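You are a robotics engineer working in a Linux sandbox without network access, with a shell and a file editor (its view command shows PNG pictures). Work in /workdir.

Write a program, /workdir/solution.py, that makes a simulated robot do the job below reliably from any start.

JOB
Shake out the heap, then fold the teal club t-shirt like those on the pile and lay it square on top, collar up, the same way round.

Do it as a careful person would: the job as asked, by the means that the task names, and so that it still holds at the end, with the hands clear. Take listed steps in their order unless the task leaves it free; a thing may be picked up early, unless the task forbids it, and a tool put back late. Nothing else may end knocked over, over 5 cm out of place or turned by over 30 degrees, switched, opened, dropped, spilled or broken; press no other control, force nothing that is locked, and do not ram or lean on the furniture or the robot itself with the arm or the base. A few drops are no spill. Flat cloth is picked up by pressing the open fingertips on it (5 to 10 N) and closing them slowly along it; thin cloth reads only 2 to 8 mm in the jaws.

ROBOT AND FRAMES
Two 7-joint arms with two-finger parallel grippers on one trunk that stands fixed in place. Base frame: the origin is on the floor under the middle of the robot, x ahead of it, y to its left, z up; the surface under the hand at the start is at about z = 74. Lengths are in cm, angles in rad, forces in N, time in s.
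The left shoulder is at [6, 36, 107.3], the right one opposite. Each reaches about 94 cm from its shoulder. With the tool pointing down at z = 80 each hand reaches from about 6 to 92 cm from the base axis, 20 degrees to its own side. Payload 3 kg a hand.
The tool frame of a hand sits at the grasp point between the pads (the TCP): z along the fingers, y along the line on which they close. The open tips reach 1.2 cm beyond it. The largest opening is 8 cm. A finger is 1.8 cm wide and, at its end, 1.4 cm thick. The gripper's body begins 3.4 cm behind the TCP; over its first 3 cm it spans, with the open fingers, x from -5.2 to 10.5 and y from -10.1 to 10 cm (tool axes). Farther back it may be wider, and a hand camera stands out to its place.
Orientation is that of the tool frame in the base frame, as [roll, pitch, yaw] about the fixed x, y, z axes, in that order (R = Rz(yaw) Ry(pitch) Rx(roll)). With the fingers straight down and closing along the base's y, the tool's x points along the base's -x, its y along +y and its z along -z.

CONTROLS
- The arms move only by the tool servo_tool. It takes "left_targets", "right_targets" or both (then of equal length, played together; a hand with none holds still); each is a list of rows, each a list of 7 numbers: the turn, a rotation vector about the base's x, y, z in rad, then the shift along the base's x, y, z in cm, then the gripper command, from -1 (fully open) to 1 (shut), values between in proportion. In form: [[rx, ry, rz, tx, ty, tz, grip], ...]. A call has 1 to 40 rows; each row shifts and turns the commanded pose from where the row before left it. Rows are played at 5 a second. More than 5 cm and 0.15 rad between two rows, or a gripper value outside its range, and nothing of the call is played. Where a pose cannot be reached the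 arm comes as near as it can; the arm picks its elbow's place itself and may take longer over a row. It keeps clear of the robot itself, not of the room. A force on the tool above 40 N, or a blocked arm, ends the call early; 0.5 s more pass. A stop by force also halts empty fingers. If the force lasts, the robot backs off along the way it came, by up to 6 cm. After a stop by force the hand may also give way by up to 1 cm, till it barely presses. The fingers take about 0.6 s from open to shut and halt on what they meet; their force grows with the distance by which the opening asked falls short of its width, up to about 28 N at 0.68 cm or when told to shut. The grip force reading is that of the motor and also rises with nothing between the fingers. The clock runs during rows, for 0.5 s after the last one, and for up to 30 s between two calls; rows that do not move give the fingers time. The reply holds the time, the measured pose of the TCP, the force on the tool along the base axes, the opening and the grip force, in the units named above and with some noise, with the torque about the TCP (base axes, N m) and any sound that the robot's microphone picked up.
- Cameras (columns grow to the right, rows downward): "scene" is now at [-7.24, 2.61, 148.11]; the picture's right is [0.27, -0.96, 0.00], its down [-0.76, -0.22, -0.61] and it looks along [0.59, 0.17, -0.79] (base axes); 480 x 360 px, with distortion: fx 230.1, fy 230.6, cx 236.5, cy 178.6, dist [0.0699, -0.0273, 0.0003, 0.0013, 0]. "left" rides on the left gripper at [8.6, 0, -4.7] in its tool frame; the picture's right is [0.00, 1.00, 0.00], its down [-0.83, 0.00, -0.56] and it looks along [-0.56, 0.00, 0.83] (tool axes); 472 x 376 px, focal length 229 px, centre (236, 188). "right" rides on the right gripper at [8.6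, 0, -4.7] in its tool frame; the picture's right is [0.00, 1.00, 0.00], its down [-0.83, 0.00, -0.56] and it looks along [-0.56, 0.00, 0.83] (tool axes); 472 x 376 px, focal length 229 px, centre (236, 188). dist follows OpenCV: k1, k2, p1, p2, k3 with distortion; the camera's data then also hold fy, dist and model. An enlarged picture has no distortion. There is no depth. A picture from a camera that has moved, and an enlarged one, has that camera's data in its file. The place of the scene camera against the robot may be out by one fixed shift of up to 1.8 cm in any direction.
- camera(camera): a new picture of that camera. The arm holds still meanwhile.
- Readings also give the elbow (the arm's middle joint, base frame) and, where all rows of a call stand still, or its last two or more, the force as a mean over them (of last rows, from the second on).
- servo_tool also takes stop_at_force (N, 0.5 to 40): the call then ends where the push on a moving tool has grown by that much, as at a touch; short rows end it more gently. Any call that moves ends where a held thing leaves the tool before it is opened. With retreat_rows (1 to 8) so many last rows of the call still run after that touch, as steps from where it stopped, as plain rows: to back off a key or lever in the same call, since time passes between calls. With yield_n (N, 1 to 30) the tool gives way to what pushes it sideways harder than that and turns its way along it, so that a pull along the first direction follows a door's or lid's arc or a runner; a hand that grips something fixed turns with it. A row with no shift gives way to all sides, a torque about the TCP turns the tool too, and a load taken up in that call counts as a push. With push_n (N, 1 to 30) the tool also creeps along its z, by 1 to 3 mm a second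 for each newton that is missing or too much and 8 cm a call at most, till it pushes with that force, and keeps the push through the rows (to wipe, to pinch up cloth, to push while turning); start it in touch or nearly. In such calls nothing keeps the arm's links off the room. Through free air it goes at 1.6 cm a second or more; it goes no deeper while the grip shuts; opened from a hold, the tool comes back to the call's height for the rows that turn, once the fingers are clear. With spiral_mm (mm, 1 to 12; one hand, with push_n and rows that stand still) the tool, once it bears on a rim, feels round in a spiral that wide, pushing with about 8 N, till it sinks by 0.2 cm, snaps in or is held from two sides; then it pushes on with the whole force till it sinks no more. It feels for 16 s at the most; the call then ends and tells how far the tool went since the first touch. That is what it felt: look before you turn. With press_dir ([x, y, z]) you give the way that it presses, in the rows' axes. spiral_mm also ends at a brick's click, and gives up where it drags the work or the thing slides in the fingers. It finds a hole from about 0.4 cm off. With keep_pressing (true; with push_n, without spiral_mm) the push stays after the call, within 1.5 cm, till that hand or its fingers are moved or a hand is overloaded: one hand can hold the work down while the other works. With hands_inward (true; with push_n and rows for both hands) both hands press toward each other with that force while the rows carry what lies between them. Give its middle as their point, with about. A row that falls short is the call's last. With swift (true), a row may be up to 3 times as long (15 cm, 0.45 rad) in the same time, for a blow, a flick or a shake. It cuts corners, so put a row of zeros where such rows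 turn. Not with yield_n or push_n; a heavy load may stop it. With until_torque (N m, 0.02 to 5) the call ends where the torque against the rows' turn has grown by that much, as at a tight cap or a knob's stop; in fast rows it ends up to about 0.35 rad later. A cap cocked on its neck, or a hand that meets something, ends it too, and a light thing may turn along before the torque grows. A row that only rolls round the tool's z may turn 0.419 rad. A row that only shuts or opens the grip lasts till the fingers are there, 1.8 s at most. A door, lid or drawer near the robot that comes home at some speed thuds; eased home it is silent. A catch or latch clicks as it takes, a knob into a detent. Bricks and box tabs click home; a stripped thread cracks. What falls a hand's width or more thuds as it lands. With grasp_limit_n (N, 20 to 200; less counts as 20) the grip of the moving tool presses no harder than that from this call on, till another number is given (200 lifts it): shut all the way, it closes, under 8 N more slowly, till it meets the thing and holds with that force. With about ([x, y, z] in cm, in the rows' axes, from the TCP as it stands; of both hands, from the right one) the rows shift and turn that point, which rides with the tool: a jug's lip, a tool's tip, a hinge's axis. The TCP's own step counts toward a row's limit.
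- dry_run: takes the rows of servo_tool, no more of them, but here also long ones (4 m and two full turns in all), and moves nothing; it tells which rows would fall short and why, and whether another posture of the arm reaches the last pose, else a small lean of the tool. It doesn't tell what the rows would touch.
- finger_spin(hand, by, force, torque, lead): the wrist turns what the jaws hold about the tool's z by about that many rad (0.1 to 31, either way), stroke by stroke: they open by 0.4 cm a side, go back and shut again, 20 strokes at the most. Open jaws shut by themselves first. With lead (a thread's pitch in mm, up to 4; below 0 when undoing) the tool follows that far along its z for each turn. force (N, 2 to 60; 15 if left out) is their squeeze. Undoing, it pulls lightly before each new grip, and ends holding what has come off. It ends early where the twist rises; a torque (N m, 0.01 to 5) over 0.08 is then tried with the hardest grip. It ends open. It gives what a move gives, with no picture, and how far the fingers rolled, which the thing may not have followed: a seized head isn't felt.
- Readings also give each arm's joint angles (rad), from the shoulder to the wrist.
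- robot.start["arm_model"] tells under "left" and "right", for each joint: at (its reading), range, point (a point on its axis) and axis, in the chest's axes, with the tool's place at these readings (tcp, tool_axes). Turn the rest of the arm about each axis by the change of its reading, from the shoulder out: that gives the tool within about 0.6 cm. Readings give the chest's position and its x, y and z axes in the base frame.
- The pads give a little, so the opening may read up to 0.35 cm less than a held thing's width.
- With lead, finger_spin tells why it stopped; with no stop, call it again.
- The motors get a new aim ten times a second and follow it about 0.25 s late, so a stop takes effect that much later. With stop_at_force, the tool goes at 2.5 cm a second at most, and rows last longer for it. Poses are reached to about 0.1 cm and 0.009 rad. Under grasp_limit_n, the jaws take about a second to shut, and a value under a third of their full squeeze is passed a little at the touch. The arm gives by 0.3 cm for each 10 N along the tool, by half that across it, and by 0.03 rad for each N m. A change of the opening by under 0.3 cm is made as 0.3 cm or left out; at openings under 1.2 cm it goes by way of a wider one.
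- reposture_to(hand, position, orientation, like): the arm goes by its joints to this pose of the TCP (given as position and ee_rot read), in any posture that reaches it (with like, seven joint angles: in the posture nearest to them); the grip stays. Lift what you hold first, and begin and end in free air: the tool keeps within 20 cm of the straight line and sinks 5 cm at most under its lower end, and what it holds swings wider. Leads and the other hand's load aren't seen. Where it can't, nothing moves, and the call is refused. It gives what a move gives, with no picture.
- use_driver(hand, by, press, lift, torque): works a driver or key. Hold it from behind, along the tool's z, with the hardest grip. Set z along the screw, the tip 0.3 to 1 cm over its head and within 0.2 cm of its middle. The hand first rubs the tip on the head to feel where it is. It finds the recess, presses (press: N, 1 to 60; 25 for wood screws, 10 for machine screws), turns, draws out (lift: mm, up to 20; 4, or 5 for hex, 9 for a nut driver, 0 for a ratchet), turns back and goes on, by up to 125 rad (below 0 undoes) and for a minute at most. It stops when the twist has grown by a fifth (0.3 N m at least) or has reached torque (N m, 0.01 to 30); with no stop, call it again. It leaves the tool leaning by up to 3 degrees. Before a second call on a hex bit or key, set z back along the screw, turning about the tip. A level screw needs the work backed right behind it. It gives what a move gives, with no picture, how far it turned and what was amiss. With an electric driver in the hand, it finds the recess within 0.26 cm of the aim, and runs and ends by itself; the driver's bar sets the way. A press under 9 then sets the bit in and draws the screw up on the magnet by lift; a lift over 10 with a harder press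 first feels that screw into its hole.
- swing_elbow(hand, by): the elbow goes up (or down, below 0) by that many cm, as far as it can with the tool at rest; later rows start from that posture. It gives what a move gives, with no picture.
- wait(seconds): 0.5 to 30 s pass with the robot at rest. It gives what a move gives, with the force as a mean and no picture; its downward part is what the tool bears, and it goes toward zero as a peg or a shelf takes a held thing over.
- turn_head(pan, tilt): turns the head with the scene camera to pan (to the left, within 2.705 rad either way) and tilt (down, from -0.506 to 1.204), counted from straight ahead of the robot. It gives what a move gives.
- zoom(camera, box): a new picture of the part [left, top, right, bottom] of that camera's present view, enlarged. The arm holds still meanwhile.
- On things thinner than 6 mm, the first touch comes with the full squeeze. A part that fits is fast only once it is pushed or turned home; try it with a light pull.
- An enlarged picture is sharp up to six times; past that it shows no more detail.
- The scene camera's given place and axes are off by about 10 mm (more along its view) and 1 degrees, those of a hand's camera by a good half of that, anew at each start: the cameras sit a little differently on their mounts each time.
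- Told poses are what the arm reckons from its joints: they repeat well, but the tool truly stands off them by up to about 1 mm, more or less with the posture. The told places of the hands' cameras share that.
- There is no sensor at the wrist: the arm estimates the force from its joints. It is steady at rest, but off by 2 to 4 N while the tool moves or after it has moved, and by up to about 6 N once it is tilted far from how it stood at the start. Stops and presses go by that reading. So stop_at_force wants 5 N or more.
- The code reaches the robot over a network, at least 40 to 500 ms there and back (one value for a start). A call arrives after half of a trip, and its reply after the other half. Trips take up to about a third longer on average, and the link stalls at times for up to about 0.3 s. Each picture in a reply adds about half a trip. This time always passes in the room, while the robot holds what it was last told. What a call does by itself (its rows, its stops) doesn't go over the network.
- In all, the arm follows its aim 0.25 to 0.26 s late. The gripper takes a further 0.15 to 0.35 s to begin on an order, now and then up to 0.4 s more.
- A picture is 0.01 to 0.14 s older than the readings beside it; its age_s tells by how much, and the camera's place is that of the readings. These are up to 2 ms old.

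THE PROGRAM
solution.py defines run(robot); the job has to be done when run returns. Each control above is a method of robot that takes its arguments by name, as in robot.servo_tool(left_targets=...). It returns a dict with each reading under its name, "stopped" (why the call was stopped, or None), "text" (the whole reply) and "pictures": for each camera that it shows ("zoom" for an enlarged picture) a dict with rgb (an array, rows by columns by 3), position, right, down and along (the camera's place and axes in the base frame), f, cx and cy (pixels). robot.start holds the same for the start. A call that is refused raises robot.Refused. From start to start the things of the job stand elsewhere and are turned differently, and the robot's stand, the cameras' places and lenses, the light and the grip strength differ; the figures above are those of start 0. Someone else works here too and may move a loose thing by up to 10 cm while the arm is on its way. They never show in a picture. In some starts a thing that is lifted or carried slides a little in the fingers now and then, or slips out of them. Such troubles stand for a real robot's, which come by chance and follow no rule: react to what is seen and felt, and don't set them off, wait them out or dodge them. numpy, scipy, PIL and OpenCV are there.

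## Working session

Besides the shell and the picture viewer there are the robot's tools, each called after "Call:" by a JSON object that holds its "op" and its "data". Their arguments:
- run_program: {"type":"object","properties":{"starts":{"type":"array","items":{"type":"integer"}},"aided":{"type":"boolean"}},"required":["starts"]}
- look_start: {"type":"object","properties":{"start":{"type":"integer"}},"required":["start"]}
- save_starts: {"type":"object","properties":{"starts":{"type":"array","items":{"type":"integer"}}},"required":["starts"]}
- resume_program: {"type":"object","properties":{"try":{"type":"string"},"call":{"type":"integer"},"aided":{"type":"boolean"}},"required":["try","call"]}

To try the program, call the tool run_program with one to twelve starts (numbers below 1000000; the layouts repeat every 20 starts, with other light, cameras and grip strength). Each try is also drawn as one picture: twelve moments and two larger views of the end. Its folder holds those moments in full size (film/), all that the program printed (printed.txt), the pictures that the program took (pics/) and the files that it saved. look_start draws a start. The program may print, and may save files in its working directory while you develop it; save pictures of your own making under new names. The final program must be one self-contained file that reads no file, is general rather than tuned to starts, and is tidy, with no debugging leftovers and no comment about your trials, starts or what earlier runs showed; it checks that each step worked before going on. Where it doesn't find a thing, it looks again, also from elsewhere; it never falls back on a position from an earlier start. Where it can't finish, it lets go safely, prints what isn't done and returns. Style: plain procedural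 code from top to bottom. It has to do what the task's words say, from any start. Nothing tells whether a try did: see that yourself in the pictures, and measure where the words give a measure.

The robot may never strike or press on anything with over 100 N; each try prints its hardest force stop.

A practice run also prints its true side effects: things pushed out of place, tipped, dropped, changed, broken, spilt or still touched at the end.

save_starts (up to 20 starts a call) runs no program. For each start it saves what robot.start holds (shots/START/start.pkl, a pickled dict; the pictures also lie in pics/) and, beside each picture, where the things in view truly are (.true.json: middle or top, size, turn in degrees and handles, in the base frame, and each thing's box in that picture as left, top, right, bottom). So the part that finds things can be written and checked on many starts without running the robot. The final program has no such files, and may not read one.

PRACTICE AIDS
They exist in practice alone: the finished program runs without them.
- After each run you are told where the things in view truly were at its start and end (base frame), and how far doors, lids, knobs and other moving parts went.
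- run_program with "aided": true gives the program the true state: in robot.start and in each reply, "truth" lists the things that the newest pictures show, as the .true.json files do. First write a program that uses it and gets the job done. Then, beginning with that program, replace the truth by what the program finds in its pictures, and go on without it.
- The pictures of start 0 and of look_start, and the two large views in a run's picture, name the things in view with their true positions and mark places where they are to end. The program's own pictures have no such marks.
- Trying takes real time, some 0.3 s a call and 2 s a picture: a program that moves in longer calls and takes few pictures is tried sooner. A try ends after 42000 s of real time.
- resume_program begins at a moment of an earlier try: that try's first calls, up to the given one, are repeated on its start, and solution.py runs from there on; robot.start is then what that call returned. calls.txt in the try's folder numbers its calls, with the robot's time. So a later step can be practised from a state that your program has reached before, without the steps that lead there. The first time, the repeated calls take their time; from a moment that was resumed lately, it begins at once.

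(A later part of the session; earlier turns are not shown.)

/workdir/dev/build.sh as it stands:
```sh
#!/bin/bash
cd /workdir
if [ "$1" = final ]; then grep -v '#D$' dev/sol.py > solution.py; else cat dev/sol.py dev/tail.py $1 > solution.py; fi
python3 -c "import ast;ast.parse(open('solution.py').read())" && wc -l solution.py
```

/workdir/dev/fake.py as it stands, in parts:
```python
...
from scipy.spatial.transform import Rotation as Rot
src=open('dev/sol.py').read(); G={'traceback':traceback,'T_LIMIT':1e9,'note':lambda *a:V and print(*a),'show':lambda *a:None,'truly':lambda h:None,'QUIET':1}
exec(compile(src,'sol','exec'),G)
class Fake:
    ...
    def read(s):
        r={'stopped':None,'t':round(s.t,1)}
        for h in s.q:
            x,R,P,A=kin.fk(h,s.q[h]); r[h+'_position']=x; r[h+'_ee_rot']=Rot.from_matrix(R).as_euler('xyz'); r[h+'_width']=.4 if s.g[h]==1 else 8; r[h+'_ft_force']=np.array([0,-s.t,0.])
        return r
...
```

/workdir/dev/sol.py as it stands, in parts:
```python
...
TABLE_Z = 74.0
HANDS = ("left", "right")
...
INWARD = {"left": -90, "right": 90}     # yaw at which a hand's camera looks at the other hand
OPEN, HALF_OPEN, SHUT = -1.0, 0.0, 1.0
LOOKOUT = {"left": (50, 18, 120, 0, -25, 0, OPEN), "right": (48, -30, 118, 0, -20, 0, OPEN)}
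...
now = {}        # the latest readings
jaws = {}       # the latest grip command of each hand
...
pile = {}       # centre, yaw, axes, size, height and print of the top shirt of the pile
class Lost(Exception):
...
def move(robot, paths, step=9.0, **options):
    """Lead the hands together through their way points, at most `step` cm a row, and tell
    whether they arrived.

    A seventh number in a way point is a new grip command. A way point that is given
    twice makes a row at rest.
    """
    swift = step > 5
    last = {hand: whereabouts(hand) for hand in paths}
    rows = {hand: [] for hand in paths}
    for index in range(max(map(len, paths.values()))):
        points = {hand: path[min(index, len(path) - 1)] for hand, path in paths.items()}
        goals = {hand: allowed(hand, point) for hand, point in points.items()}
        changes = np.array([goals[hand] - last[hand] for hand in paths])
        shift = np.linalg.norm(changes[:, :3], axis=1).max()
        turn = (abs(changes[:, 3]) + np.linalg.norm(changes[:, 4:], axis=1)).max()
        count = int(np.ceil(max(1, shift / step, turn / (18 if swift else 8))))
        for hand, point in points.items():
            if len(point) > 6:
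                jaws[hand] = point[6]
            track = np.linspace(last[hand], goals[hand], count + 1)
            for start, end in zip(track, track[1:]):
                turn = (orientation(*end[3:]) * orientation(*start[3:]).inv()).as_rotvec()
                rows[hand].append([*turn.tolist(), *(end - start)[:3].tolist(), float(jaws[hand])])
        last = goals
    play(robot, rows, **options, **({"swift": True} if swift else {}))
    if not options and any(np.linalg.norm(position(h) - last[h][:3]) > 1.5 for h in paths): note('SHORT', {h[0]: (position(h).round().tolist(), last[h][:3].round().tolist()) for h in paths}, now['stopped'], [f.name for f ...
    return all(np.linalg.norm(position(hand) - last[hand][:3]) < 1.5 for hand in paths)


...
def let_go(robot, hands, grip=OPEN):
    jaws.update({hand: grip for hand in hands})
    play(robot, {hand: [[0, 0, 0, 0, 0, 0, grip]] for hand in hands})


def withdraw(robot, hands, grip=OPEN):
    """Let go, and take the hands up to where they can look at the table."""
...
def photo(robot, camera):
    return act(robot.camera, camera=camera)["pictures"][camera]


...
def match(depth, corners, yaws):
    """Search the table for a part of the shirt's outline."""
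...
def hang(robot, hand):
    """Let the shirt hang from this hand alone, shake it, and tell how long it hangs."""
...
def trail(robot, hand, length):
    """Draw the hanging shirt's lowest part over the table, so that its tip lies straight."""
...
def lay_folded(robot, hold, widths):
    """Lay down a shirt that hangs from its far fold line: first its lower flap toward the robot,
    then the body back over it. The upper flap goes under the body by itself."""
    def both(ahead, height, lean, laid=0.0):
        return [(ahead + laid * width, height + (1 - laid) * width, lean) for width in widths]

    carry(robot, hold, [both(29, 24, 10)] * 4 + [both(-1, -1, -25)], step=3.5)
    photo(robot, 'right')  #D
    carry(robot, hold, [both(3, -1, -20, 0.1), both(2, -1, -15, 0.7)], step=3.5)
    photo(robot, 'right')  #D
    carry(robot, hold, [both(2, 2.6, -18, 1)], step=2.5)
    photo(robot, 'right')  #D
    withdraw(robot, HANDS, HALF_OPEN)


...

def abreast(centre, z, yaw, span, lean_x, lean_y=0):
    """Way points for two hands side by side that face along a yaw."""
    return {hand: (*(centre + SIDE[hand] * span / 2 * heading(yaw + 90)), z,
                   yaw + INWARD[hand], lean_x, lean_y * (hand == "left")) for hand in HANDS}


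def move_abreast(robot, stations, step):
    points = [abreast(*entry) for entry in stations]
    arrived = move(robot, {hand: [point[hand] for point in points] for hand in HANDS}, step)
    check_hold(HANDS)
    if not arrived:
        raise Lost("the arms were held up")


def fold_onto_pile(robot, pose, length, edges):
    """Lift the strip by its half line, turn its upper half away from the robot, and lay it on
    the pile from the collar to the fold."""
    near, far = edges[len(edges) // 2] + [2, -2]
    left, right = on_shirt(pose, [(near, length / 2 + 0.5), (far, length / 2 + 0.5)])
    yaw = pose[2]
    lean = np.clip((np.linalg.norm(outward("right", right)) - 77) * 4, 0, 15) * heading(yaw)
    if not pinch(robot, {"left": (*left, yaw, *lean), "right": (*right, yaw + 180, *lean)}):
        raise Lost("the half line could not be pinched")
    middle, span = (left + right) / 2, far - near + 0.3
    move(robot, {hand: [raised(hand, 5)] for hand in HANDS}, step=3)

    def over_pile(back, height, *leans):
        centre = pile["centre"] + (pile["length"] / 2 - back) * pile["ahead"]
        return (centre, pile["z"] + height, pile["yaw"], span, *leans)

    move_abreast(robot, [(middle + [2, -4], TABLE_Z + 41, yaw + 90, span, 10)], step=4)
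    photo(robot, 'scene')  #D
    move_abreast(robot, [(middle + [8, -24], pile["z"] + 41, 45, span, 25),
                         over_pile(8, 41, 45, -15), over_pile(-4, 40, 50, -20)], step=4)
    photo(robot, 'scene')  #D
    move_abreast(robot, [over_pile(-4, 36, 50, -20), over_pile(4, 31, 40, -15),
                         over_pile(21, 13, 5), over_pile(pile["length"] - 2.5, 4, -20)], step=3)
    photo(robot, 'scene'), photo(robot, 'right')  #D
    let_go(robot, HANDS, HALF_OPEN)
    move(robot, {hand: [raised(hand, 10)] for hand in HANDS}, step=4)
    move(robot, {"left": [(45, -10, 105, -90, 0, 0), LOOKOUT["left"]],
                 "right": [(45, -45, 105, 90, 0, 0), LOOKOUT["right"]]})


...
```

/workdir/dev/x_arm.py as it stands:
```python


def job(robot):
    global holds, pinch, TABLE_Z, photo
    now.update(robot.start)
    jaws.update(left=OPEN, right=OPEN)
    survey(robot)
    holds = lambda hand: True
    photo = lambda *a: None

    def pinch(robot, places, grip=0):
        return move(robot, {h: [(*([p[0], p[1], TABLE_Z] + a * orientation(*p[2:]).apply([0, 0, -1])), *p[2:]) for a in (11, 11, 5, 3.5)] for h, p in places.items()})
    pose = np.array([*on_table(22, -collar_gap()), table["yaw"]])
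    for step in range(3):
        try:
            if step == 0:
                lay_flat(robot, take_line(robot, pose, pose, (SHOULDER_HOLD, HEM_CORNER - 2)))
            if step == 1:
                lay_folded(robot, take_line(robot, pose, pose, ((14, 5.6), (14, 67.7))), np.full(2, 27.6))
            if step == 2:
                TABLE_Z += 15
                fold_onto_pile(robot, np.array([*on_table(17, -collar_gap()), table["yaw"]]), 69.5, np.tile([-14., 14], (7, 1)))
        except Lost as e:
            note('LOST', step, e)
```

Call:
{"op": "run_program", "data": {"starts": [0,1,3,9,10]}}

```text
start 0: the program ran to its end; ended at 48 s after 25 calls; force stops 0; side effects: none; picture: runs/009_start0/film.png
truly, at the start (base frame, cm): teal club t-shirt middle [47.5, 8.2, 78.4], its own corners (two of the hem, then the upper outer ends) [[56.7, 9.8, 74.3], [46.6, 6.2, 74.2], [54.3, 21.4, 75.2], [54.9, 2.9, 74.1]], the middle of its top edge [36.3, 10.3, 74.4], 12% lying open; folded club t-shirt middle [51.4, -33.0, 76.9], turned -84.0 degrees; folded club t-shirt middle [52.3, -33.4, 74.9], turned -85.0 degrees; yellow cloth middle [79.0, -33.2, 76.6], its own corners [[76.8, -33.4, 74.1], [83.3, -43.1, 75.6], [84.5, -24.4, 76.0], [79.5, -19.3, 74.2]], 21% lying open
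truly, at the end (base frame, cm): teal club t-shirt middle [47.5, 8.2, 78.4], its own corners (two of the hem, then the upper outer ends) [[56.7, 9.8, 74.3], [46.6, 6.2, 74.2], [54.3, 21.4, 75.2], [54.9, 2.9, 74.1]], the middle of its top edge [36.3, 10.3, 74.4], 12% lying open
table 6.0 [20.4 56.7] work 2.4 [27.9 57.6]
pile {'centre': [51.6, -33.4], 'yaw': 6.7, 'z': 76.4, 'length': 35.2, 'width': 28.0, 'motif': [44.4, -34.2]} free 76.7
SHORT {'l': ([36.0, 15.0, 123.0], [36.0, 14.0, 130.0]), 'r': ([56.0, 11.0, 126.0], [55.0, 10.0, 130.0])} None ['fold_onto_pile', 'move_abreast']
LOST 2 the arms were held up
calls 25 sim 48.2 real 69

start 1: the program ran to its end; ended at 52 s after 25 calls; force stops 0; side effects: none; picture: runs/009_start1/film.png
truly, at the start (base frame, cm): teal club t-shirt middle [42.7, 11.7, 78.4], its own corners (two of the hem, then the upper outer ends) [[33.3, 10.8, 74.3], [43.7, 13.6, 74.2], [34.8, -0.9, 75.2], [35.7, 17.6, 74.1]], the middle of its top edge [53.6, 8.7, 74.4], 12% lying open; folded club t-shirt middle [44.1, -32.3, 76.9], turned -89.0 degrees; folded club t-shirt middle [44.9, -32.7, 74.9], turned -90.0 degrees
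truly, at the end (base frame, cm): teal club t-shirt middle [42.7, 11.7, 78.4], its own corners (two of the hem, then the upper outer ends) [[33.3, 10.8, 74.3], [43.7, 13.6, 74.2], [34.8, -0.9, 75.2], [35.7, 17.6, 74.1]], the middle of its top edge [53.6, 8.7, 74.4], 12% lying open
table 1.0 [20.8 56.1] work 0.0 [28.  55.6]
pile {'centre': [43.2, -32.3], 'yaw': 1.1, 'z': 77.0, 'length': 34.7, 'width': 27.5, 'motif': [36.1, -32.6]} free 73.8
SHORT {'l': ([34.0, 16.0, 110.0], [35.0, 14.0, 130.0]), 'r': ([56.0, 15.0, 110.0], [55.0, 10.0, 130.0])} stopped in row 5 (left hand): the arm was blocked (forearm on something outside); the commanded pose is now the measured one ['fold_onto_pile', 'move_abreast']
LOST 2 the arms were held up
calls 25 sim 51.8 real 72

start 3: the program ran to its end; ended at 65 s after 30 calls; force stops 0; side effects: none; picture: runs/009_start3/film.png
truly, at the start (base frame, cm): teal club t-shirt middle [43.0, 15.6, 78.4], its own corners (two of the hem, then the upper outer ends) [[33.8, 13.8, 74.3], [43.8, 17.5, 74.2], [36.3, 2.3, 75.2], [35.5, 20.7, 74.1]], the middle of its top edge [54.2, 13.6, 74.4], 12% lying open; folded club t-shirt middle [49.4, -29.4, 76.9], turned -81.0 degrees; yellow cloth middle [77.2, -29.7, 76.6], its own corners [[75.0, -30.0, 74.1], [81.6, -39.5, 75.6], [82.6, -20.8, 76.0], [77.4, -15.8, 74.2]], 21% lying open; folded club t-shirt middle [50.1, -29.6, 74.9], turned -83.0 degrees
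truly, at the end (base frame, cm): teal club t-shirt middle [43.0, 15.6, 78.4], its own corners (two of the hem, then the upper outer ends) [[33.8, 13.8, 74.3], [43.8, 17.5, 74.2], [36.3, 2.3, 75.2], [35.5, 20.7, 74.1]], the middle of its top edge [54.2, 13.6, 74.4], 12% lying open; folded club t-shirt middle [49.4, -29.4, 76.9], turned -81.0 degrees; folded club t-shirt middle [50.1, -29.6, 74.9], turned -83.0 degrees
table 6.0 [18.1 59.5] work 0.6 [28.  61.2]
pile {'centre': [48.4, -29.8], 'yaw': 9.0, 'z': 77.4, 'length': 34.9, 'width': 27.8, 'motif': [41.2, -30.7]} free 74.9
calls 30 sim 65.3 real 90

start 9: the program ran to its end; ended at 66 s after 30 calls; force stops 0; side effects: none; picture: runs/009_start9/film.png
truly, at the start (base frame, cm): teal club t-shirt middle [48.5, -0.2, 78.4], its own corners (two of the hem, then the upper outer ends) [[57.9, -0.5, 74.3], [47.2, -1.9, 74.2], [57.9, 11.3, 75.2], [54.6, -6.9, 74.1]], the middle of its top edge [38.0, 4.2, 74.4], 12% lying open; folded club t-shirt middle [44.4, -34.1, 76.9], turned -95.0 degrees; folded club t-shirt middle [45.0, -34.4, 74.9], turned -96.0 degrees; yellow cloth middle [70.6, -47.2, 76.6], its own corners [[68.4, -47.0, 74.1], [72.8, -57.8, 75.6], [77.9, -39.7, 76.0], [74.0, -33.7, 74.2]], 21% lying open
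truly, at the end (base frame, cm): teal club t-shirt middle [48.5, -0.2, 78.4], its own corners (two of the hem, then the upper outer ends) [[57.9, -0.5, 74.3], [47.2, -1.9, 74.2], [57.9, 11.3, 75.2], [54.6, -6.9, 74.1]], the middle of its top edge [38.0, 4.2, 74.4], 12% lying open; folded club t-shirt middle [44.4, -34.1, 76.9], turned -96.0 degrees; folded club t-shirt middle [45.0, -34.5, 74.9], turned -97.0 degrees
table -7.0 [32.8 52.1] work -6.2 [35.7 50.5]
pile {'centre': [44.0, -33.6], 'yaw': -4.1, 'z': 77.0, 'length': 34.8, 'width': 27.7, 'motif': [36.9, -33.0]} free 68.2
calls 30 sim 65.8 real 95

start 10: the program ran to its end; ended at 70 s after 30 calls; force stops 0; side effects: none; picture: runs/009_start10/film.png
truly, at the start (base frame, cm): teal club t-shirt middle [45.0, 5.9, 78.4], its own corners (two of the hem, then the upper outer ends) [[35.7, 6.0, 74.3], [46.3, 7.6, 74.2], [35.9, -5.8, 75.2], [38.7, 12.4, 74.1]], the middle of its top edge [55.6, 1.8, 74.4], 12% lying open; folded club t-shirt middle [42.5, -40.0, 76.9], turned -94.0 degrees; folded club t-shirt middle [43.3, -40.4, 74.9], turned -96.0 degrees; yellow cloth middle [69.6, -45.3, 76.6], its own corners [[67.3, -45.1, 74.1], [71.9, -55.8, 75.6], [76.6, -37.6, 76.0], [72.6, -31.7, 74.2]], 21% lying open
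truly, at the end (base frame, cm): teal club t-shirt middle [45.0, 5.9, 78.4], its own corners (two of the hem, then the upper outer ends) [[35.7, 6.0, 74.3], [46.3, 7.6, 74.2], [35.9, -5.8, 75.2], [38.7, 12.4, 74.1]], the middle of its top edge [55.6, 1.8, 74.4], 12% lying open; folded club t-shirt middle [42.5, -40.0, 76.9], turned -94.0 degrees; folded club t-shirt middle [43.3, -40.4, 74.9], turned -96.0 degrees
table -6.0 [29.4 52.5] work -3.4 [32.2 50.3]
pile {'centre': [41.6, -40.4], 'yaw': -4.1, 'z': 76.8, 'length': 35.1, 'width': 27.9, 'motif': [34.5, -39.7]} free 75.8
calls 30 sim 69.5 real 94
```

```bash
cd /workdir && for s in 1 0 3; do echo == $s; grep -v 'TRUE' runs/009_start$s/log.txt | sed -n '/^\[9\]/,$p' | cut -c1-150 | grep -v '^  #' | awk -v s=$s '{ if (s==1) print; else a[NR]=$0 } END { if (s!=1) for (i=NR-(s==3?23:11); i<=NR; i++) print a[i] }'; done
```

```text
== 1
[9] camera survey/photo rows 0 real 1 t None 
[10] turn_head survey rows 0 real 2 t 7.3 
[11] servo_tool take_line/pinch rows 10 real 3 t 9.9 
     l [69.6 44.8 77.5] w 8.01 F [1.3, 1.3, 1.9] elb [ 33.  38. 125.] q [-0.06  0.73 -0.08  1.82  0.09  0.6   1.37]
     r [ 70.5 -13.4  77.4] w 8.01 F [-0.1, 1.6, 0.7] elb [ 33. -24. 122.] q [ 0.43  0.86 -0.08  1.56 -0.15  0.79 -1.09]
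[12] servo_tool take_line rows 10 real 4 t 13.3 
     l [ 58.   44.8 134. ] w 8.01 F [-1.4, -0.4, -1.2] elb [  5.  37. 140.] q [-0.02 -0.27 -0.14  1.78  0.02  1.29  1.41]
     r [ 58.  -14.6 134. ] w 8.01 F [-1.1, -0.4, 2.4] elb [ 11. -33. 139.] q [ 0.48 -0.09  0.02  1.57 -0.32  1.43 -1.06]
[13] servo_tool lay_flat/carry rows 15 real 6 t 18.0 
     l [28.5 44.9 78.5] w 8.01 F [1.5, -1.9, 0.4] elb [ 16.  39. 138.] q [-0.13  0.08 -0.2   2.95 -0.24  0.49  1.47]
     r [ 28.5 -14.5  78.5] w 8.01 F [-0.7, 1.4, 1.0] elb [ 18. -27. 136.] q [ 0.57  0.21  0.14  2.7   0.15  0.64 -0.99]
[14] servo_tool lay_flat/withdraw/let_go rows 1 real 1 t 18.9 
     l [28.5 44.9 78.5] w 8.01 F [1.5, -1.9, 0.4] elb [ 16.  39. 138.] q [-0.13  0.08 -0.2   2.95 -0.24  0.49  1.47]
     r [ 28.5 -14.5  78.5] w 8.01 F [-0.7, 1.4, 1.1] elb [ 18. -27. 136.] q [ 0.57  0.21  0.14  2.7   0.15  0.64 -0.99]
[15] servo_tool lay_flat/withdraw rows 12 real 6 t 22.6 
     l [ 49.9  18.  119.9] w 8.01 F [3.2, -1.0, 0.8] elb [ 14.  33. 139.] q [ 0.34  0.01 -0.01  1.68  0.14  1.87  0.34]
     r [ 48.  -30.  117.9] w 8.01 F [-1.5, 1.3, 0.4] elb [  8. -36. 140.] q [ 0.18 -0.2  -0.06  1.97  0.04  1.72  0.13]
[16] servo_tool take_line/pinch rows 10 real 5 t 26.0 
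     l [64.  47.9 77.6] w 8.01 F [0.6, -1.8, 0.6] elb [ 31.  37. 128.] q [ 0.04  0.64 -0.22  2.03  0.27  0.5   1.18]
     r [ 64.  -13.8  77.5] w 8.01 F [-0.7, 0.1, 0.7] elb [ 31. -27. 126.] q [ 0.33  0.7   0.06  1.85 -0.33  0.68 -0.92]
[17] servo_tool take_line rows 10 real 4 t 29.4 
     l [ 58.   47.8 134. ] w 8.01 F [-1.1, 1.3, -0.6] elb [  6.  39. 140.] q [ 0.12 -0.26 -0.31  1.76 -0.02  1.29  1.38]
     r [ 58.  -14.7 134. ] w 8.01 F [-3.0, -0.4, -1.7] elb [ 10. -33. 139.] q [ 0.33 -0.1   0.16  1.58 -0.3   1.43 -1.08]
[18] servo_tool lay_folded/carry rows 18 real 5 t 33.6 
     l [ 27.   47.8 100.6] w 8.01 F [1.9, -0.7, 0.8] elb [ -8.  38. 137.] q [-0.05 -0.68 -0.33  2.8  -0.32  1.44  1.42]
     r [ 27.  -14.8 100.6] w 8.01 F [0.5, 0.7, 0.6] elb [  0. -37. 139.] q [ 0.48 -0.42  0.21  2.62  0.22  1.39 -1.  ]
[19] servo_tool lay_folded/carry rows 10 real 5 t 37.0 
     l [49.3 47.9 81.3] w 8.01 F [2.0, -1.2, 0.4] elb [ 24.  37. 134.] q [ 0.09  0.34 -0.32  2.38  0.07  0.71  1.28]
     r [ 49.3 -14.7  81.3] w 8.01 F [-1.0, 2.0, 0.8] elb [ 25. -28. 133.] q [ 0.35  0.41  0.11  2.22 -0.11  0.84 -1.03]
[20] servo_tool lay_folded/carry rows 4 real 2 t 38.5 
     l [57.6 47.9 76.8] w 7.99 F [3.1, -0.4, 2.4] elb [ 31.  37. 128.] q [ 0.06  0.62 -0.26  2.03  0.14  0.82  1.28]
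     r [ 57.6 -14.7  76.9] w 7.92 F [-4.6, 0.9, 8.0] elb [ 31. -27. 126.] q [ 0.34  0.69  0.06  1.86 -0.1   0.95 -1.1 ]
[21] servo_tool lay_folded/withdraw/let_go rows 1 real 2 t 40.5 
     l [57.5 47.9 76.6] w 3.96 F [1.6, -1.9, 0.8] elb [ 31.  37. 128.] q [ 0.06  0.63 -0.26  2.02  0.14  0.82  1.28]
     r [ 57.7 -14.8  76.6] w 4.01 F [-2.3, -0.2, -0.3] elb [ 31. -27. 126.] q [ 0.34  0.7   0.06  1.86 -0.1   0.95 -1.1 ]
[22] servo_tool lay_folded/withdraw rows 12 real 5 t 44.2 
     l [ 50.1  18.1 120. ] w 7.96 F [0.8, -2.2, 1.7] elb [ 14.  33. 139.] q [ 0.43  0.01 -0.11  1.69  0.14  1.86  0.33]
     r [ 48.1 -30.  117.9] w 8.01 F [-0.4, -0.8, -0.2] elb [  8. -36. 140.] q [ 0.1  -0.19  0.02  1.96  0.04  1.72  0.12]
[23] servo_tool fold_onto_pile/pinch rows 15 real 6 t 48.7 
     l [33.  18.  92.6] w 7.96 F [2.4, -0.6, 0.2] elb [  1.  38. 139.] q [ 0.52 -0.42  0.09  2.94  0.05  0.63  0.56]
     r [56.8 18.2 92.5] w 8.01 F [-2.3, 0.5, 1.7] elb [ 28. -18. 124.] q [ 0.57  0.8   0.36  1.3  -0.28  1.1  -2.19]
[24] servo_tool fold_onto_pile rows 2 real 2 t 49.8 
     l [33.  18.1 97.5] w 7.96 F [2.6, 0.3, -0.3] elb [ -3.  40. 138.] q [ 0.52 -0.57  0.08  2.89  0.05  0.83  0.55]
     r [56.8 18.2 97.5] w 8.01 F [0.0, 0.5, 0.8] elb [ 27. -19. 125.] q [ 0.56  0.75  0.38  1.25 -0.27  1.19 -2.2 ]
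[25] servo_tool fold_onto_pile/move_abreast rows 9 real 3 t 51.8 stopped in row 5 (left hand): the arm was blocked (forearm on something outside); the
     l [ 33.7  16.4 109.9] w 7.96 F [0.2, -1.0, -0.4] elb [ -5.  46. 136.] q [ 0.73 -0.72 -0.08  2.67 -0.11  1.16  0.71]
     r [ 56.3  15.1 110.3] w 8.01 F [1.3, 0.3, 4.8] elb [ 24. -22. 130.] q [ 0.52  0.54  0.4   1.27 -0.26  1.32 -2.22]
== 0
[22] servo_tool lay_folded/withdraw rows 12 real 4 t 41.1 
     l [ 49.9  18.1 120. ] w 8.01 F [1.8, 1.6, -1.2] elb [ 14.  33. 139.] q [ 0.48  0.   -0.15  1.7   0.14  1.86  0.33]
     r [ 48.  -29.9 118.1] w 8.01 F [-1.2, 0.8, -1.1] elb [  7. -34. 140.] q [-0.21 -0.22  0.29  1.97  0.09  1.72  0.07]
[23] servo_tool fold_onto_pile/pinch rows 15 real 5 t 44.8 
     l [34.7 18.3 92.6] w 8.01 F [-0.1, -0.9, -2.0] elb [  2.  38. 140.] q [ 0.53 -0.38  0.02  2.9   0.02  0.62  0.58]
     r [58.7 19.4 92.4] w 8.01 F [-0.4, 0.4, -1.9] elb [ 31. -19. 120.] q [ 0.45  0.94  0.59  1.14 -0.51  1.18 -2.16]
[24] servo_tool fold_onto_pile rows 2 real 2 t 45.8 
     l [34.7 18.3 97.6] w 8.01 F [1.2, -0.2, -1.4] elb [ -1.  40. 139.] q [ 0.55 -0.52  0.    2.85  0.01  0.81  0.59]
     r [58.7 19.3 97.3] w 8.01 F [0.2, -0.4, -1.9] elb [ 30. -19. 122.] q [ 0.45  0.89  0.61  1.09 -0.48  1.28 -2.18]
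[25] servo_tool fold_onto_pile/move_abreast rows 9 real 3 t 48.2 
     l [ 36.   15.2 123.2] w 8.01 F [-1.7, 0.6, -2.3] elb [ -6.  42. 137.] q [ 0.54 -0.68  0.08  2.31 -0.03  1.4   0.65]
     r [ 55.8  11.5 126.4] w 8.01 F [0.9, -1.1, -1.0] elb [ 24. -24. 132.] q [ 0.37  0.51  0.69  0.98 -0.45  1.65 -2.26]
== 3
[23] servo_tool fold_onto_pile/pinch rows 15 real 6 t 47.0 
     l [36.5 23.2 92.5] w 8.0 F [-0.4, -0.1, -0.6] elb [ -1.  36. 139.] q [ 0.22 -0.45  0.24  2.99  0.11  0.5   0.35]
     r [57.  23.6 92.5] w 7.98 F [0.5, -0.2, 0.4] elb [ 29. -16. 120.] q [ 0.59  0.95  0.48  1.09 -0.52  1.14 -2.06]
[24] servo_tool fold_onto_pile rows 2 real 4 t 48.7 
     l [36.5 23.2 97.5] w 8.0 F [-0.6, -0.6, -2.4] elb [ -6.  37. 138.] q [ 0.24 -0.61  0.21  2.94  0.11  0.7   0.34]
     r [57.1 23.6 97.4] w 7.98 F [1.4, -0.2, 0.4] elb [ 28. -16. 121.] q [ 0.6   0.91  0.5   1.03 -0.5   1.23 -2.08]
[25] servo_tool fold_onto_pile/move_abreast rows 9 real 3 t 51.2 
     l [ 35.2  19.4 130. ] w 8.0 F [0.5, -1.3, 0.4] elb [-10.  38. 136.] q [ 0.23 -0.77  0.2   2.19  0.08  1.54  0.4 ]
     r [ 52.8  12.6 130. ] w 7.98 F [1.3, -0.6, 1.8] elb [ 22. -22. 132.] q [ 0.51  0.48  0.57  0.89 -0.4   1.72 -2.23]
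[26] servo_tool fold_onto_pile/move_abreast rows 20 real 5 t 55.9 
     l [ 67.6 -14.4 117.4] w 8.0 F [-2.4, 0.7, -5.3] elb [ 24.  26. 133.] q [ 0.35  0.44  0.4   1.54 -1.04  0.43  0.02]
     r [ 71.4 -38.4 117.5] w 7.98 F [0.0, -0.5, 2.6] elb [ 14. -36. 139.] q [ 0.06 -0.02 -0.09  2.19  0.13  0.1  -1.87]
[27] servo_tool fold_onto_pile/move_abreast rows 19 real 7 t 60.4 
     l [ 31.7 -20.1  89.9] w 8.0 F [1.5, 0.3, -1.1] elb [ 27.  22. 128.] q [ 0.34  0.7   0.83  1.8  -0.22  1.02 -0.19]
     r [ 35.4 -44.   90.2] w 7.98 F [0.3, 0.4, 0.0] elb [  7. -37. 140.] q [-0.13 -0.23 -0.11  2.78 -0.12  0.93 -1.86]
[28] servo_tool fold_onto_pile/let_go rows 1 real 2 t 61.6 
     l [ 31.7 -20.1  89.9] w 4.0 F [1.8, 0.6, -0.9] elb [ 27.  22. 128.] q [ 0.34  0.7   0.83  1.8  -0.22  1.02 -0.19]
     r [ 35.4 -44.   90.2] w 3.98 F [0.5, 0.5, 0.0] elb [  7. -37. 140.] q [-0.13 -0.23 -0.11  2.78 -0.12  0.93 -1.86]
[29] servo_tool fold_onto_pile rows 3 real 2 t 63.0 
     l [ 31.7 -20.   99.9] w 4.0 F [0.1, 0.0, -1.3] elb [ 24.  24. 132.] q [ 0.28  0.55  0.92  1.74 -0.12  1.2  -0.2 ]
     r [ 35.4 -44.  100.2] w 3.98 F [-0.4, 1.1, 0.7] elb [ -1. -35. 139.] q [-0.17 -0.46 -0.06  2.68 -0.1   1.26 -1.89]
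[30] servo_tool fold_onto_pile rows 9 real 3 t 65.3 
     l [ 49.9  18.  120. ] w 8.0 F [-0.2, -2.0, -0.2] elb [ 14.  33. 139.] q [-0.29  0.    0.62  1.69  0.14  1.86  0.34]
     r [ 48.  -30.1 118. ] w 7.98 F [0.6, 0.4, -0.5] elb [  8. -34. 140.] q [-0.24 -0.21  0.32  1.97  0.09  1.72  0.07]
```

View /workdir/runs/009_start1/film.png

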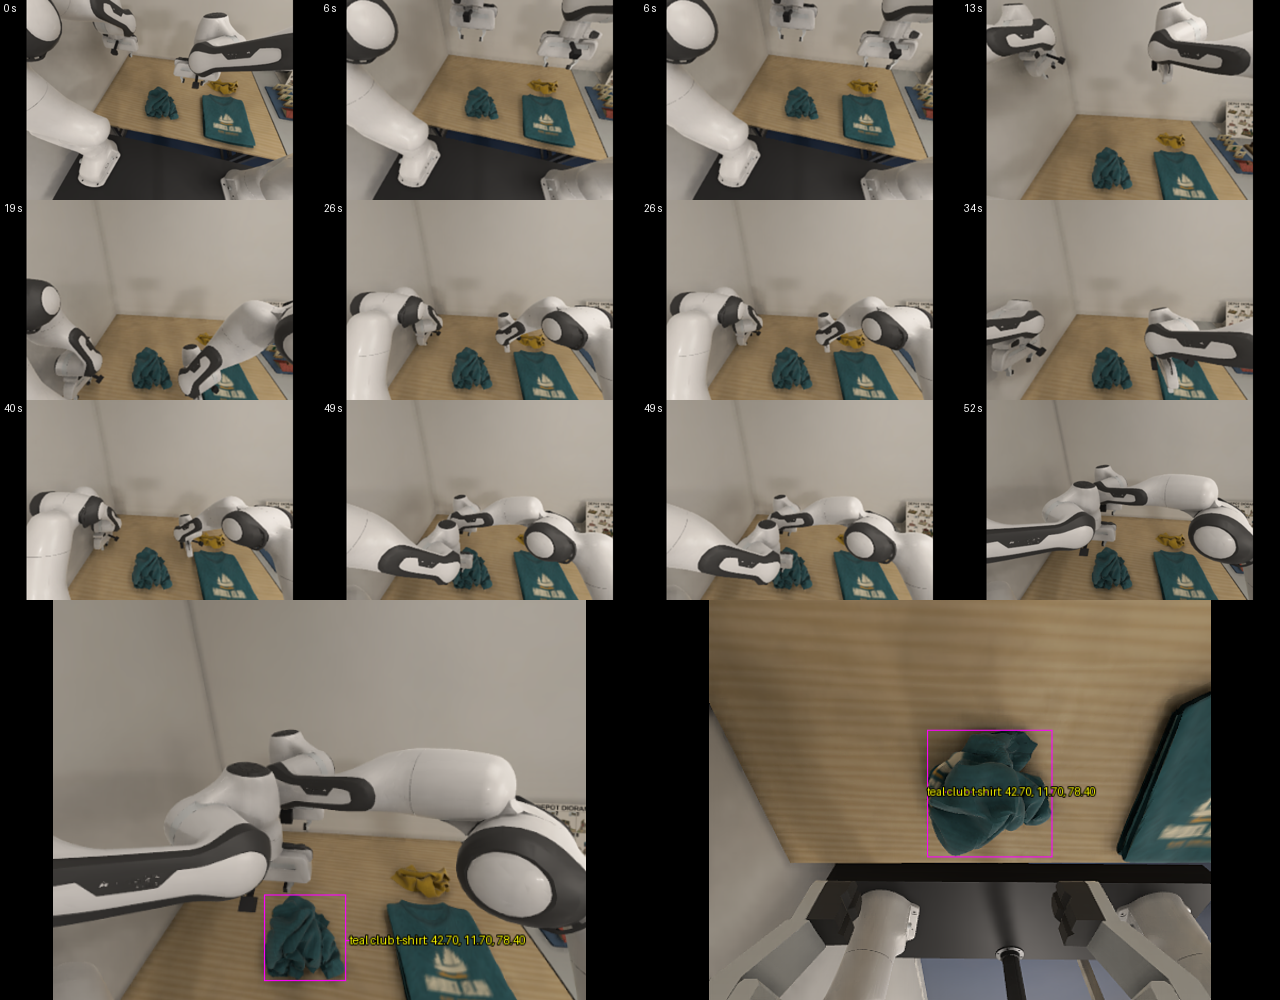

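```bash
cd /workdir && python3 - <<'E'
import re,glob
best=[]
for f in glob.glob('runs/008_start*/log.txt'):
    who=''
    for l in open(f):
        if l.startswith('['): who=l.split()[2]
        m=re.match(r'\s+l (\[.*?\]).*elb \[(.*?)\]',l)
        if m: e=list(map(float,m[2].split())); best.append((e[1],e,who,m[1]))
for b in sorted(best)[-8:]: print(b)
s=open('dev/sol.py').read()
def rep(a,b,n=1):
    global s
    assert s.count(a)>=1,a
    s=s.replace(a,b)
rep("OPEN, HALF_OPEN, SHUT = -1.0, 0.0, 1.0","OPEN, HALF_OPEN, AJAR, SHUT = -1.0, 0.0, 0.35, 1.0")
rep("both(2, 2.6, -18, 1)","both(2, 3, -15, 1)")
rep("withdraw(robot, HANDS, HALF_OPEN)","withdraw(robot, HANDS, AJAR)")
rep("let_go(robot, HANDS, HALF_OPEN)","let_go(robot, HANDS, AJAR)")
rep("now['stopped'], [f.name","now['stopped'] or now['text'][:160], [f.name")
rep('''                   yaw + INWARD[hand], lean_x, lean_y * (hand == "left")) for hand in HANDS}''','''                   yaw + INWARD[hand], lean_x, lean_y) for hand in HANDS}''')
rep("def abreast(centre, z, yaw, span, lean_x, lean_y=0):","def abreast(centre, z, yaw, span, lean_x, lean_y):")
a=s.index("    move_abreast(robot, [(middle + [2, -4]"); b=s.index("    photo(robot, 'scene'), photo(robot, 'right')")
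s=s[:a]+'''    move_abreast(robot, [(middle + [1, -3], TABLE_Z + 20, yaw + 88, span, 0, 20),
                         (middle + [6, -12], TABLE_Z + 41, yaw + 75, span, 0, 20)], step=4)
    photo(robot, 'scene')  #D
    move_abreast(robot, [((58, -10), pile["z"] + 41, 40, span, 20, 5),
                         over_pile(8, 41, 40, -10), over_pile(-4, 40, 48, -15)], step=4)
    photo(robot, 'scene')  #D
    move_abreast(robot, [over_pile(-4, 36, 48, -15), over_pile(4, 31, 40, -10),
                         over_pile(21, 13, 5, 0), over_pile(pile["length"] - 2.5, 4, -20, 0)], step=3)
'''+s[b:]
open('dev/sol.py','w').write(s)
x=open('dev/x_arm.py').read()
x=x.replace("TABLE_Z += 15","up[0] = 15").replace("[p[0], p[1], TABLE_Z]","[p[0], p[1], TABLE_Z + up[0]]").replace("    photo = lambda *a: None\n","    photo = lambda *a: None\n    up = [0]\n").replace("range(3)","(1, 2)")
x+='''
    for hand in HANDS:
        length = 76
        jaws.update(left=OPEN, right=OPEN)
        globals()['hanging_length'] = lambda *a: 76
        hang(robot, hand)
        trail(robot, hand, 76 if hand == "left" else 40)
'''
open('dev/x_arm.py','w').write(x)
f=open('dev/fake.py').read()
f=f.replace("                lo,hi=","""                if h=='left':
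                    w=P[4]-P[1]; D=min(np.linalg.norm(w),71.8); el=np.arctan2(w[2],np.hypot(*w[:2]))+np.arccos((32.66**2+D*D-39.27**2)/(2*32.66*D))
                    ey=36+32.66*np.cos(el)*w[1]/np.hypot(*w[:2])
                    if ey>39.5 and np.cos(el)<0: print('   ELBOW',who,round(ey,1),x.round())
                lo,hi=""")
open('dev/fake.py','w').write(f)
E
python3 dev/fake.py 0,1,3,9,10 2>&1| cut -c1-200 | head -40; dev/build.sh dev/x_arm.py
```

```text
(39.0, [26.0, 39.0, 133.0], 'lay_flat/move_pair', '[ 85.6  51.6 138. ]')
(39.0, [30.0, 39.0, 129.0], 'lay_flat/let_go', '[ 88.5  48.7 138. ]')
(39.0, [30.0, 39.0, 130.0], 'lay_flat/move_pair', '[ 88.4  48.6 138.1]')
(40.0, [-0.0, 40.0, 139.0], 'take_shoulder', '[ 42.   42.6 105. ]')
(40.0, [5.0, 40.0, 140.0], 'take_shoulder/let_go', '[27.5 49.2 84.8]')
(40.0, [5.0, 40.0, 140.0], 'take_shoulder/move_pair', '[27.7 49.1 84.8]')
(40.0, [20.0, 40.0, 137.0], 'lay_flat/let_go', '[25.5 47.  77.2]')
(41.0, [20.0, 41.0, 136.0], 'lay_flat/move_pair', '[25.6 47.  76.9]')
start 0 2.4387475126432037 [28. 58.] [ 51. -33.] 77
   trail arms 19
   pinch arms 18
   pinch arms 18
    arms 18
    arms 16
    arms 17
    arms 18
   t 179
start 1 0.0 [28. 56.] [ 43. -32.] 74
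   trail arms 19
   t 179
start 3 0.4745623562011616 [28. 61.] [ 48. -30.] 75
   trail arms 19
   pinch arms 17
   pinch arms 19
    arms 18
   ELBOW  39.6 [ 36.  18. 103.]
   ELBOW  39.6 [ 37.  17. 106.]
    arms 18
    arms 18
    arms 18
   t 180
start 9 -6.153181093416606 [36. 51.] [ 44. -34.] 69
   trail arms 18
   t 179
start 10 -3.8122312050440286 [33. 50.] [ 42. -40.] 76
   trail arms 19
   t 179
919 solution.py
```

Call:
{"op": "run_program", "data": {"starts": [0,1,3,10]}}

```text
start 0: the program ran to its end; ended at 78 s after 31 calls; force stops 0; side effects: none; picture: runs/010_start0/film.png
truly, at the start (base frame, cm): teal club t-shirt middle [47.5, 8.2, 78.4], its own corners (two of the hem, then the upper outer ends) [[56.7, 9.8, 74.3], [46.6, 6.2, 74.2], [54.3, 21.4, 75.2], [54.9, 2.9, 74.1]], the middle of its top edge [36.3, 10.3, 74.4], 12% lying open; folded club t-shirt middle [51.4, -33.0, 76.9], turned -84.0 degrees; folded club t-shirt middle [52.3, -33.4, 74.9], turned -85.0 degrees; yellow cloth middle [79.0, -33.2, 76.6], its own corners [[76.8, -33.4, 74.1], [83.3, -43.1, 75.6], [84.5, -24.4, 76.0], [79.5, -19.3, 74.2]], 21% lying open
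truly, at the end (base frame, cm): teal club t-shirt middle [47.5, 8.2, 78.4], its own corners (two of the hem, then the upper outer ends) [[56.7, 9.8, 74.3], [46.6, 6.2, 74.2], [54.3, 21.4, 75.2], [54.9, 2.9, 74.1]], the middle of its top edge [36.3, 10.3, 74.4], 12% lying open; folded club t-shirt middle [51.1, -33.1, 76.9], turned -84.0 degrees; folded club t-shirt middle [52.2, -33.4, 74.9], turned -85.0 degrees; yellow cloth middle [79.0, -33.2, 76.6], its own corners [[76.8, -33.4, 74.1], [83.3, -43.1, 75.6], [84.5, -24.4, 76.0], [79.5, -19.3, 74.2]], 21% lying open
table 6.0 [20.4 56.7] work 2.4 [27.9 57.6]
pile {'centre': [51.6, -33.5], 'yaw': 6.7, 'z': 76.4, 'length': 35.2, 'width': 28.0, 'motif': [44.4, -34.3]} free 76.7
calls 31 sim 78.1 real 108

start 1: the program ran to its end; ended at 76 s after 31 calls; force stops 0; side effects: none; picture: runs/010_start1/film.png
truly, at the start (base frame, cm): teal club t-shirt middle [42.7, 11.7, 78.4], its own corners (two of the hem, then the upper outer ends) [[33.3, 10.8, 74.3], [43.7, 13.6, 74.2], [34.8, -0.9, 75.2], [35.7, 17.6, 74.1]], the middle of its top edge [53.6, 8.7, 74.4], 12% lying open; folded club t-shirt middle [44.1, -32.3, 76.9], turned -89.0 degrees; folded club t-shirt middle [44.9, -32.7, 74.9], turned -90.0 degrees
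truly, at the end (base frame, cm): teal club t-shirt middle [42.7, 11.7, 78.4], its own corners (two of the hem, then the upper outer ends) [[33.3, 10.8, 74.3], [43.7, 13.6, 74.2], [34.8, -0.9, 75.2], [35.7, 17.6, 74.1]], the middle of its top edge [53.6, 8.7, 74.4], 12% lying open; folded club t-shirt middle [44.1, -32.3, 76.9], turned -89.0 degrees; folded club t-shirt middle [44.9, -32.7, 74.9], turned -90.0 degrees; yellow cloth middle [72.3, -36.6, 76.6], its own corners [[70.1, -36.7, 74.1], [75.8, -46.8, 75.6], [78.6, -28.3, 76.0], [73.9, -22.8, 74.2]], 21% lying open
table 1.0 [20.8 56.1] work 0.0 [28.  55.6]
pile {'centre': [43.3, -32.2], 'yaw': 0.7, 'z': 76.8, 'length': 35.0, 'width': 27.5, 'motif': [36.1, -32.6]} free 73.8
calls 31 sim 75.6 real 109

start 3: the program ran to its end; ended at 70 s after 31 calls; force stops 0; side effects: none; picture: runs/010_start3/film.png
truly, at the start (base frame, cm): teal club t-shirt middle [43.0, 15.6, 78.4], its own corners (two of the hem, then the upper outer ends) [[33.8, 13.8, 74.3], [43.8, 17.5, 74.2], [36.3, 2.3, 75.2], [35.5, 20.7, 74.1]], the middle of its top edge [54.2, 13.6, 74.4], 12% lying open; folded club t-shirt middle [49.4, -29.4, 76.9], turned -81.0 degrees; yellow cloth middle [77.2, -29.7, 76.6], its own corners [[75.0, -30.0, 74.1], [81.6, -39.5, 75.6], [82.6, -20.8, 76.0], [77.4, -15.8, 74.2]], 21% lying open; folded club t-shirt middle [50.1, -29.6, 74.9], turned -83.0 degrees
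truly, at the end (base frame, cm): teal club t-shirt middle [43.0, 15.6, 78.4], its own corners (two of the hem, then the upper outer ends) [[33.8, 13.8, 74.3], [43.8, 17.5, 74.2], [36.3, 2.3, 75.2], [35.5, 20.7, 74.1]], the middle of its top edge [54.2, 13.6, 74.4], 12% lying open; folded club t-shirt middle [49.4, -29.4, 76.9], turned -81.0 degrees; folded club t-shirt middle [50.1, -29.6, 74.9], turned -83.0 degrees; yellow cloth middle [77.2, -29.7, 76.6], its own corners [[75.0, -30.0, 74.1], [81.6, -39.5, 75.6], [82.6, -20.8, 76.0], [77.4, -15.8, 74.2]], 21% lying open
table 6.0 [18.1 59.5] work 0.6 [28.  61.2]
pile {'centre': [48.4, -29.8], 'yaw': 9.1, 'z': 77.2, 'length': 35.1, 'width': 28.0, 'motif': [41.2, -30.8]} free 74.8
SHORT {'l': ([36.0, 23.0, 95.0], [36.0, 23.0, 99.0]), 'r': ([57.0, 24.0, 94.0], [57.0, 24.0, 98.0])} stopped in row 2 (left hand): the arm was blocked (forearm on something outside); the commanded pose is now the measured one ['job', 'fold_onto_pile']
calls 31 sim 70.3 real 100

start 10: the program ran to its end; ended at 73 s after 31 calls; force stops 0; side effects: none; picture: runs/010_start10/film.png
truly, at the start (base frame, cm): teal club t-shirt middle [45.0, 5.9, 78.4], its own corners (two of the hem, then the upper outer ends) [[35.7, 6.0, 74.3], [46.3, 7.6, 74.2], [35.9, -5.8, 75.2], [38.7, 12.4, 74.1]], the middle of its top edge [55.6, 1.8, 74.4], 12% lying open; folded club t-shirt middle [42.5, -40.0, 76.9], turned -94.0 degrees; folded club t-shirt middle [43.3, -40.4, 74.9], turned -96.0 degrees; yellow cloth middle [69.6, -45.3, 76.6], its own corners [[67.3, -45.1, 74.1], [71.9, -55.8, 75.6], [76.6, -37.6, 76.0], [72.6, -31.7, 74.2]], 21% lying open
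truly, at the end (base frame, cm): teal club t-shirt middle [45.0, 5.9, 78.4], its own corners (two of the hem, then the upper outer ends) [[35.7, 6.0, 74.3], [46.3, 7.6, 74.2], [35.9, -5.8, 75.2], [38.7, 12.4, 74.1]], the middle of its top edge [55.6, 1.8, 74.4], 12% lying open; folded club t-shirt middle [42.5, -40.0, 76.9], turned -94.0 degrees; folded club t-shirt middle [43.3, -40.4, 74.9], turned -96.0 degrees; yellow cloth middle [69.6, -45.3, 76.6], its own corners [[67.3, -45.1, 74.1], [71.9, -55.8, 75.6], [76.6, -37.6, 76.0], [72.6, -31.7, 74.2]], 21% lying open
table -6.0 [29.9 52.4] work -3.8 [32.7 50.4]
pile {'centre': [41.6, -40.4], 'yaw': -3.6, 'z': 77.0, 'length': 34.9, 'width': 27.7, 'motif': [34.5, -39.7]} free 76.1
SHORT {'l': ([48.0, 6.0, 114.0], [50.0, 18.0, 120.0]), 'r': ([47.0, -36.0, 113.0], [48.0, -30.0, 118.0])} stopped in row 10 (left hand): the arm was blocked (forearm on something outside); the commanded pose is now the measured one ['job', 'fold_onto_pile']
SHORT {'l': ([48.0, 6.0, 114.0], [55.0, 3.0, 161.0]), 'r': ([47.0, -36.0, 112.0], [55.0, -28.0, 108.0])} stopped in row 2 (left hand): the arm was blocked (forearm on something outside); the commanded pose is now the measured one ['job', 'hang']
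SHORT {'l': ([53.0, 3.0, 148.0], [56.0, 33.0, 128.0]), 'r': ([54.0, -24.0, 107.0], [52.0, -15.0, 106.0])} stopped in row 11 (left hand): the arm was blocked (upper arm on something outside); the commanded pose is now the measured one ['job', 'trail']
SHORT {'r': ([54.0, -24.0, 107.0], [47.0, 15.0, 161.0]), 'l': ([53.0, 3.0, 148.0], [55.0, 36.0, 108.0])} stopped in row 2 (left hand): the arm was blocked (upper arm on something outside); the commanded pose is now the measured one ['job', 'hang']
SHORT {'r': ([54.0, -23.0, 108.0], [49.0, -26.0, 92.0]), 'l': ([53.0, 3.0, 148.0], [52.0, 23.0, 106.0])} stopped in row 2 (left hand): the arm was blocked (forearm on something outside); the commanded pose is now the measured one ['job', 'trail']
calls 31 sim 72.5 real 102
```

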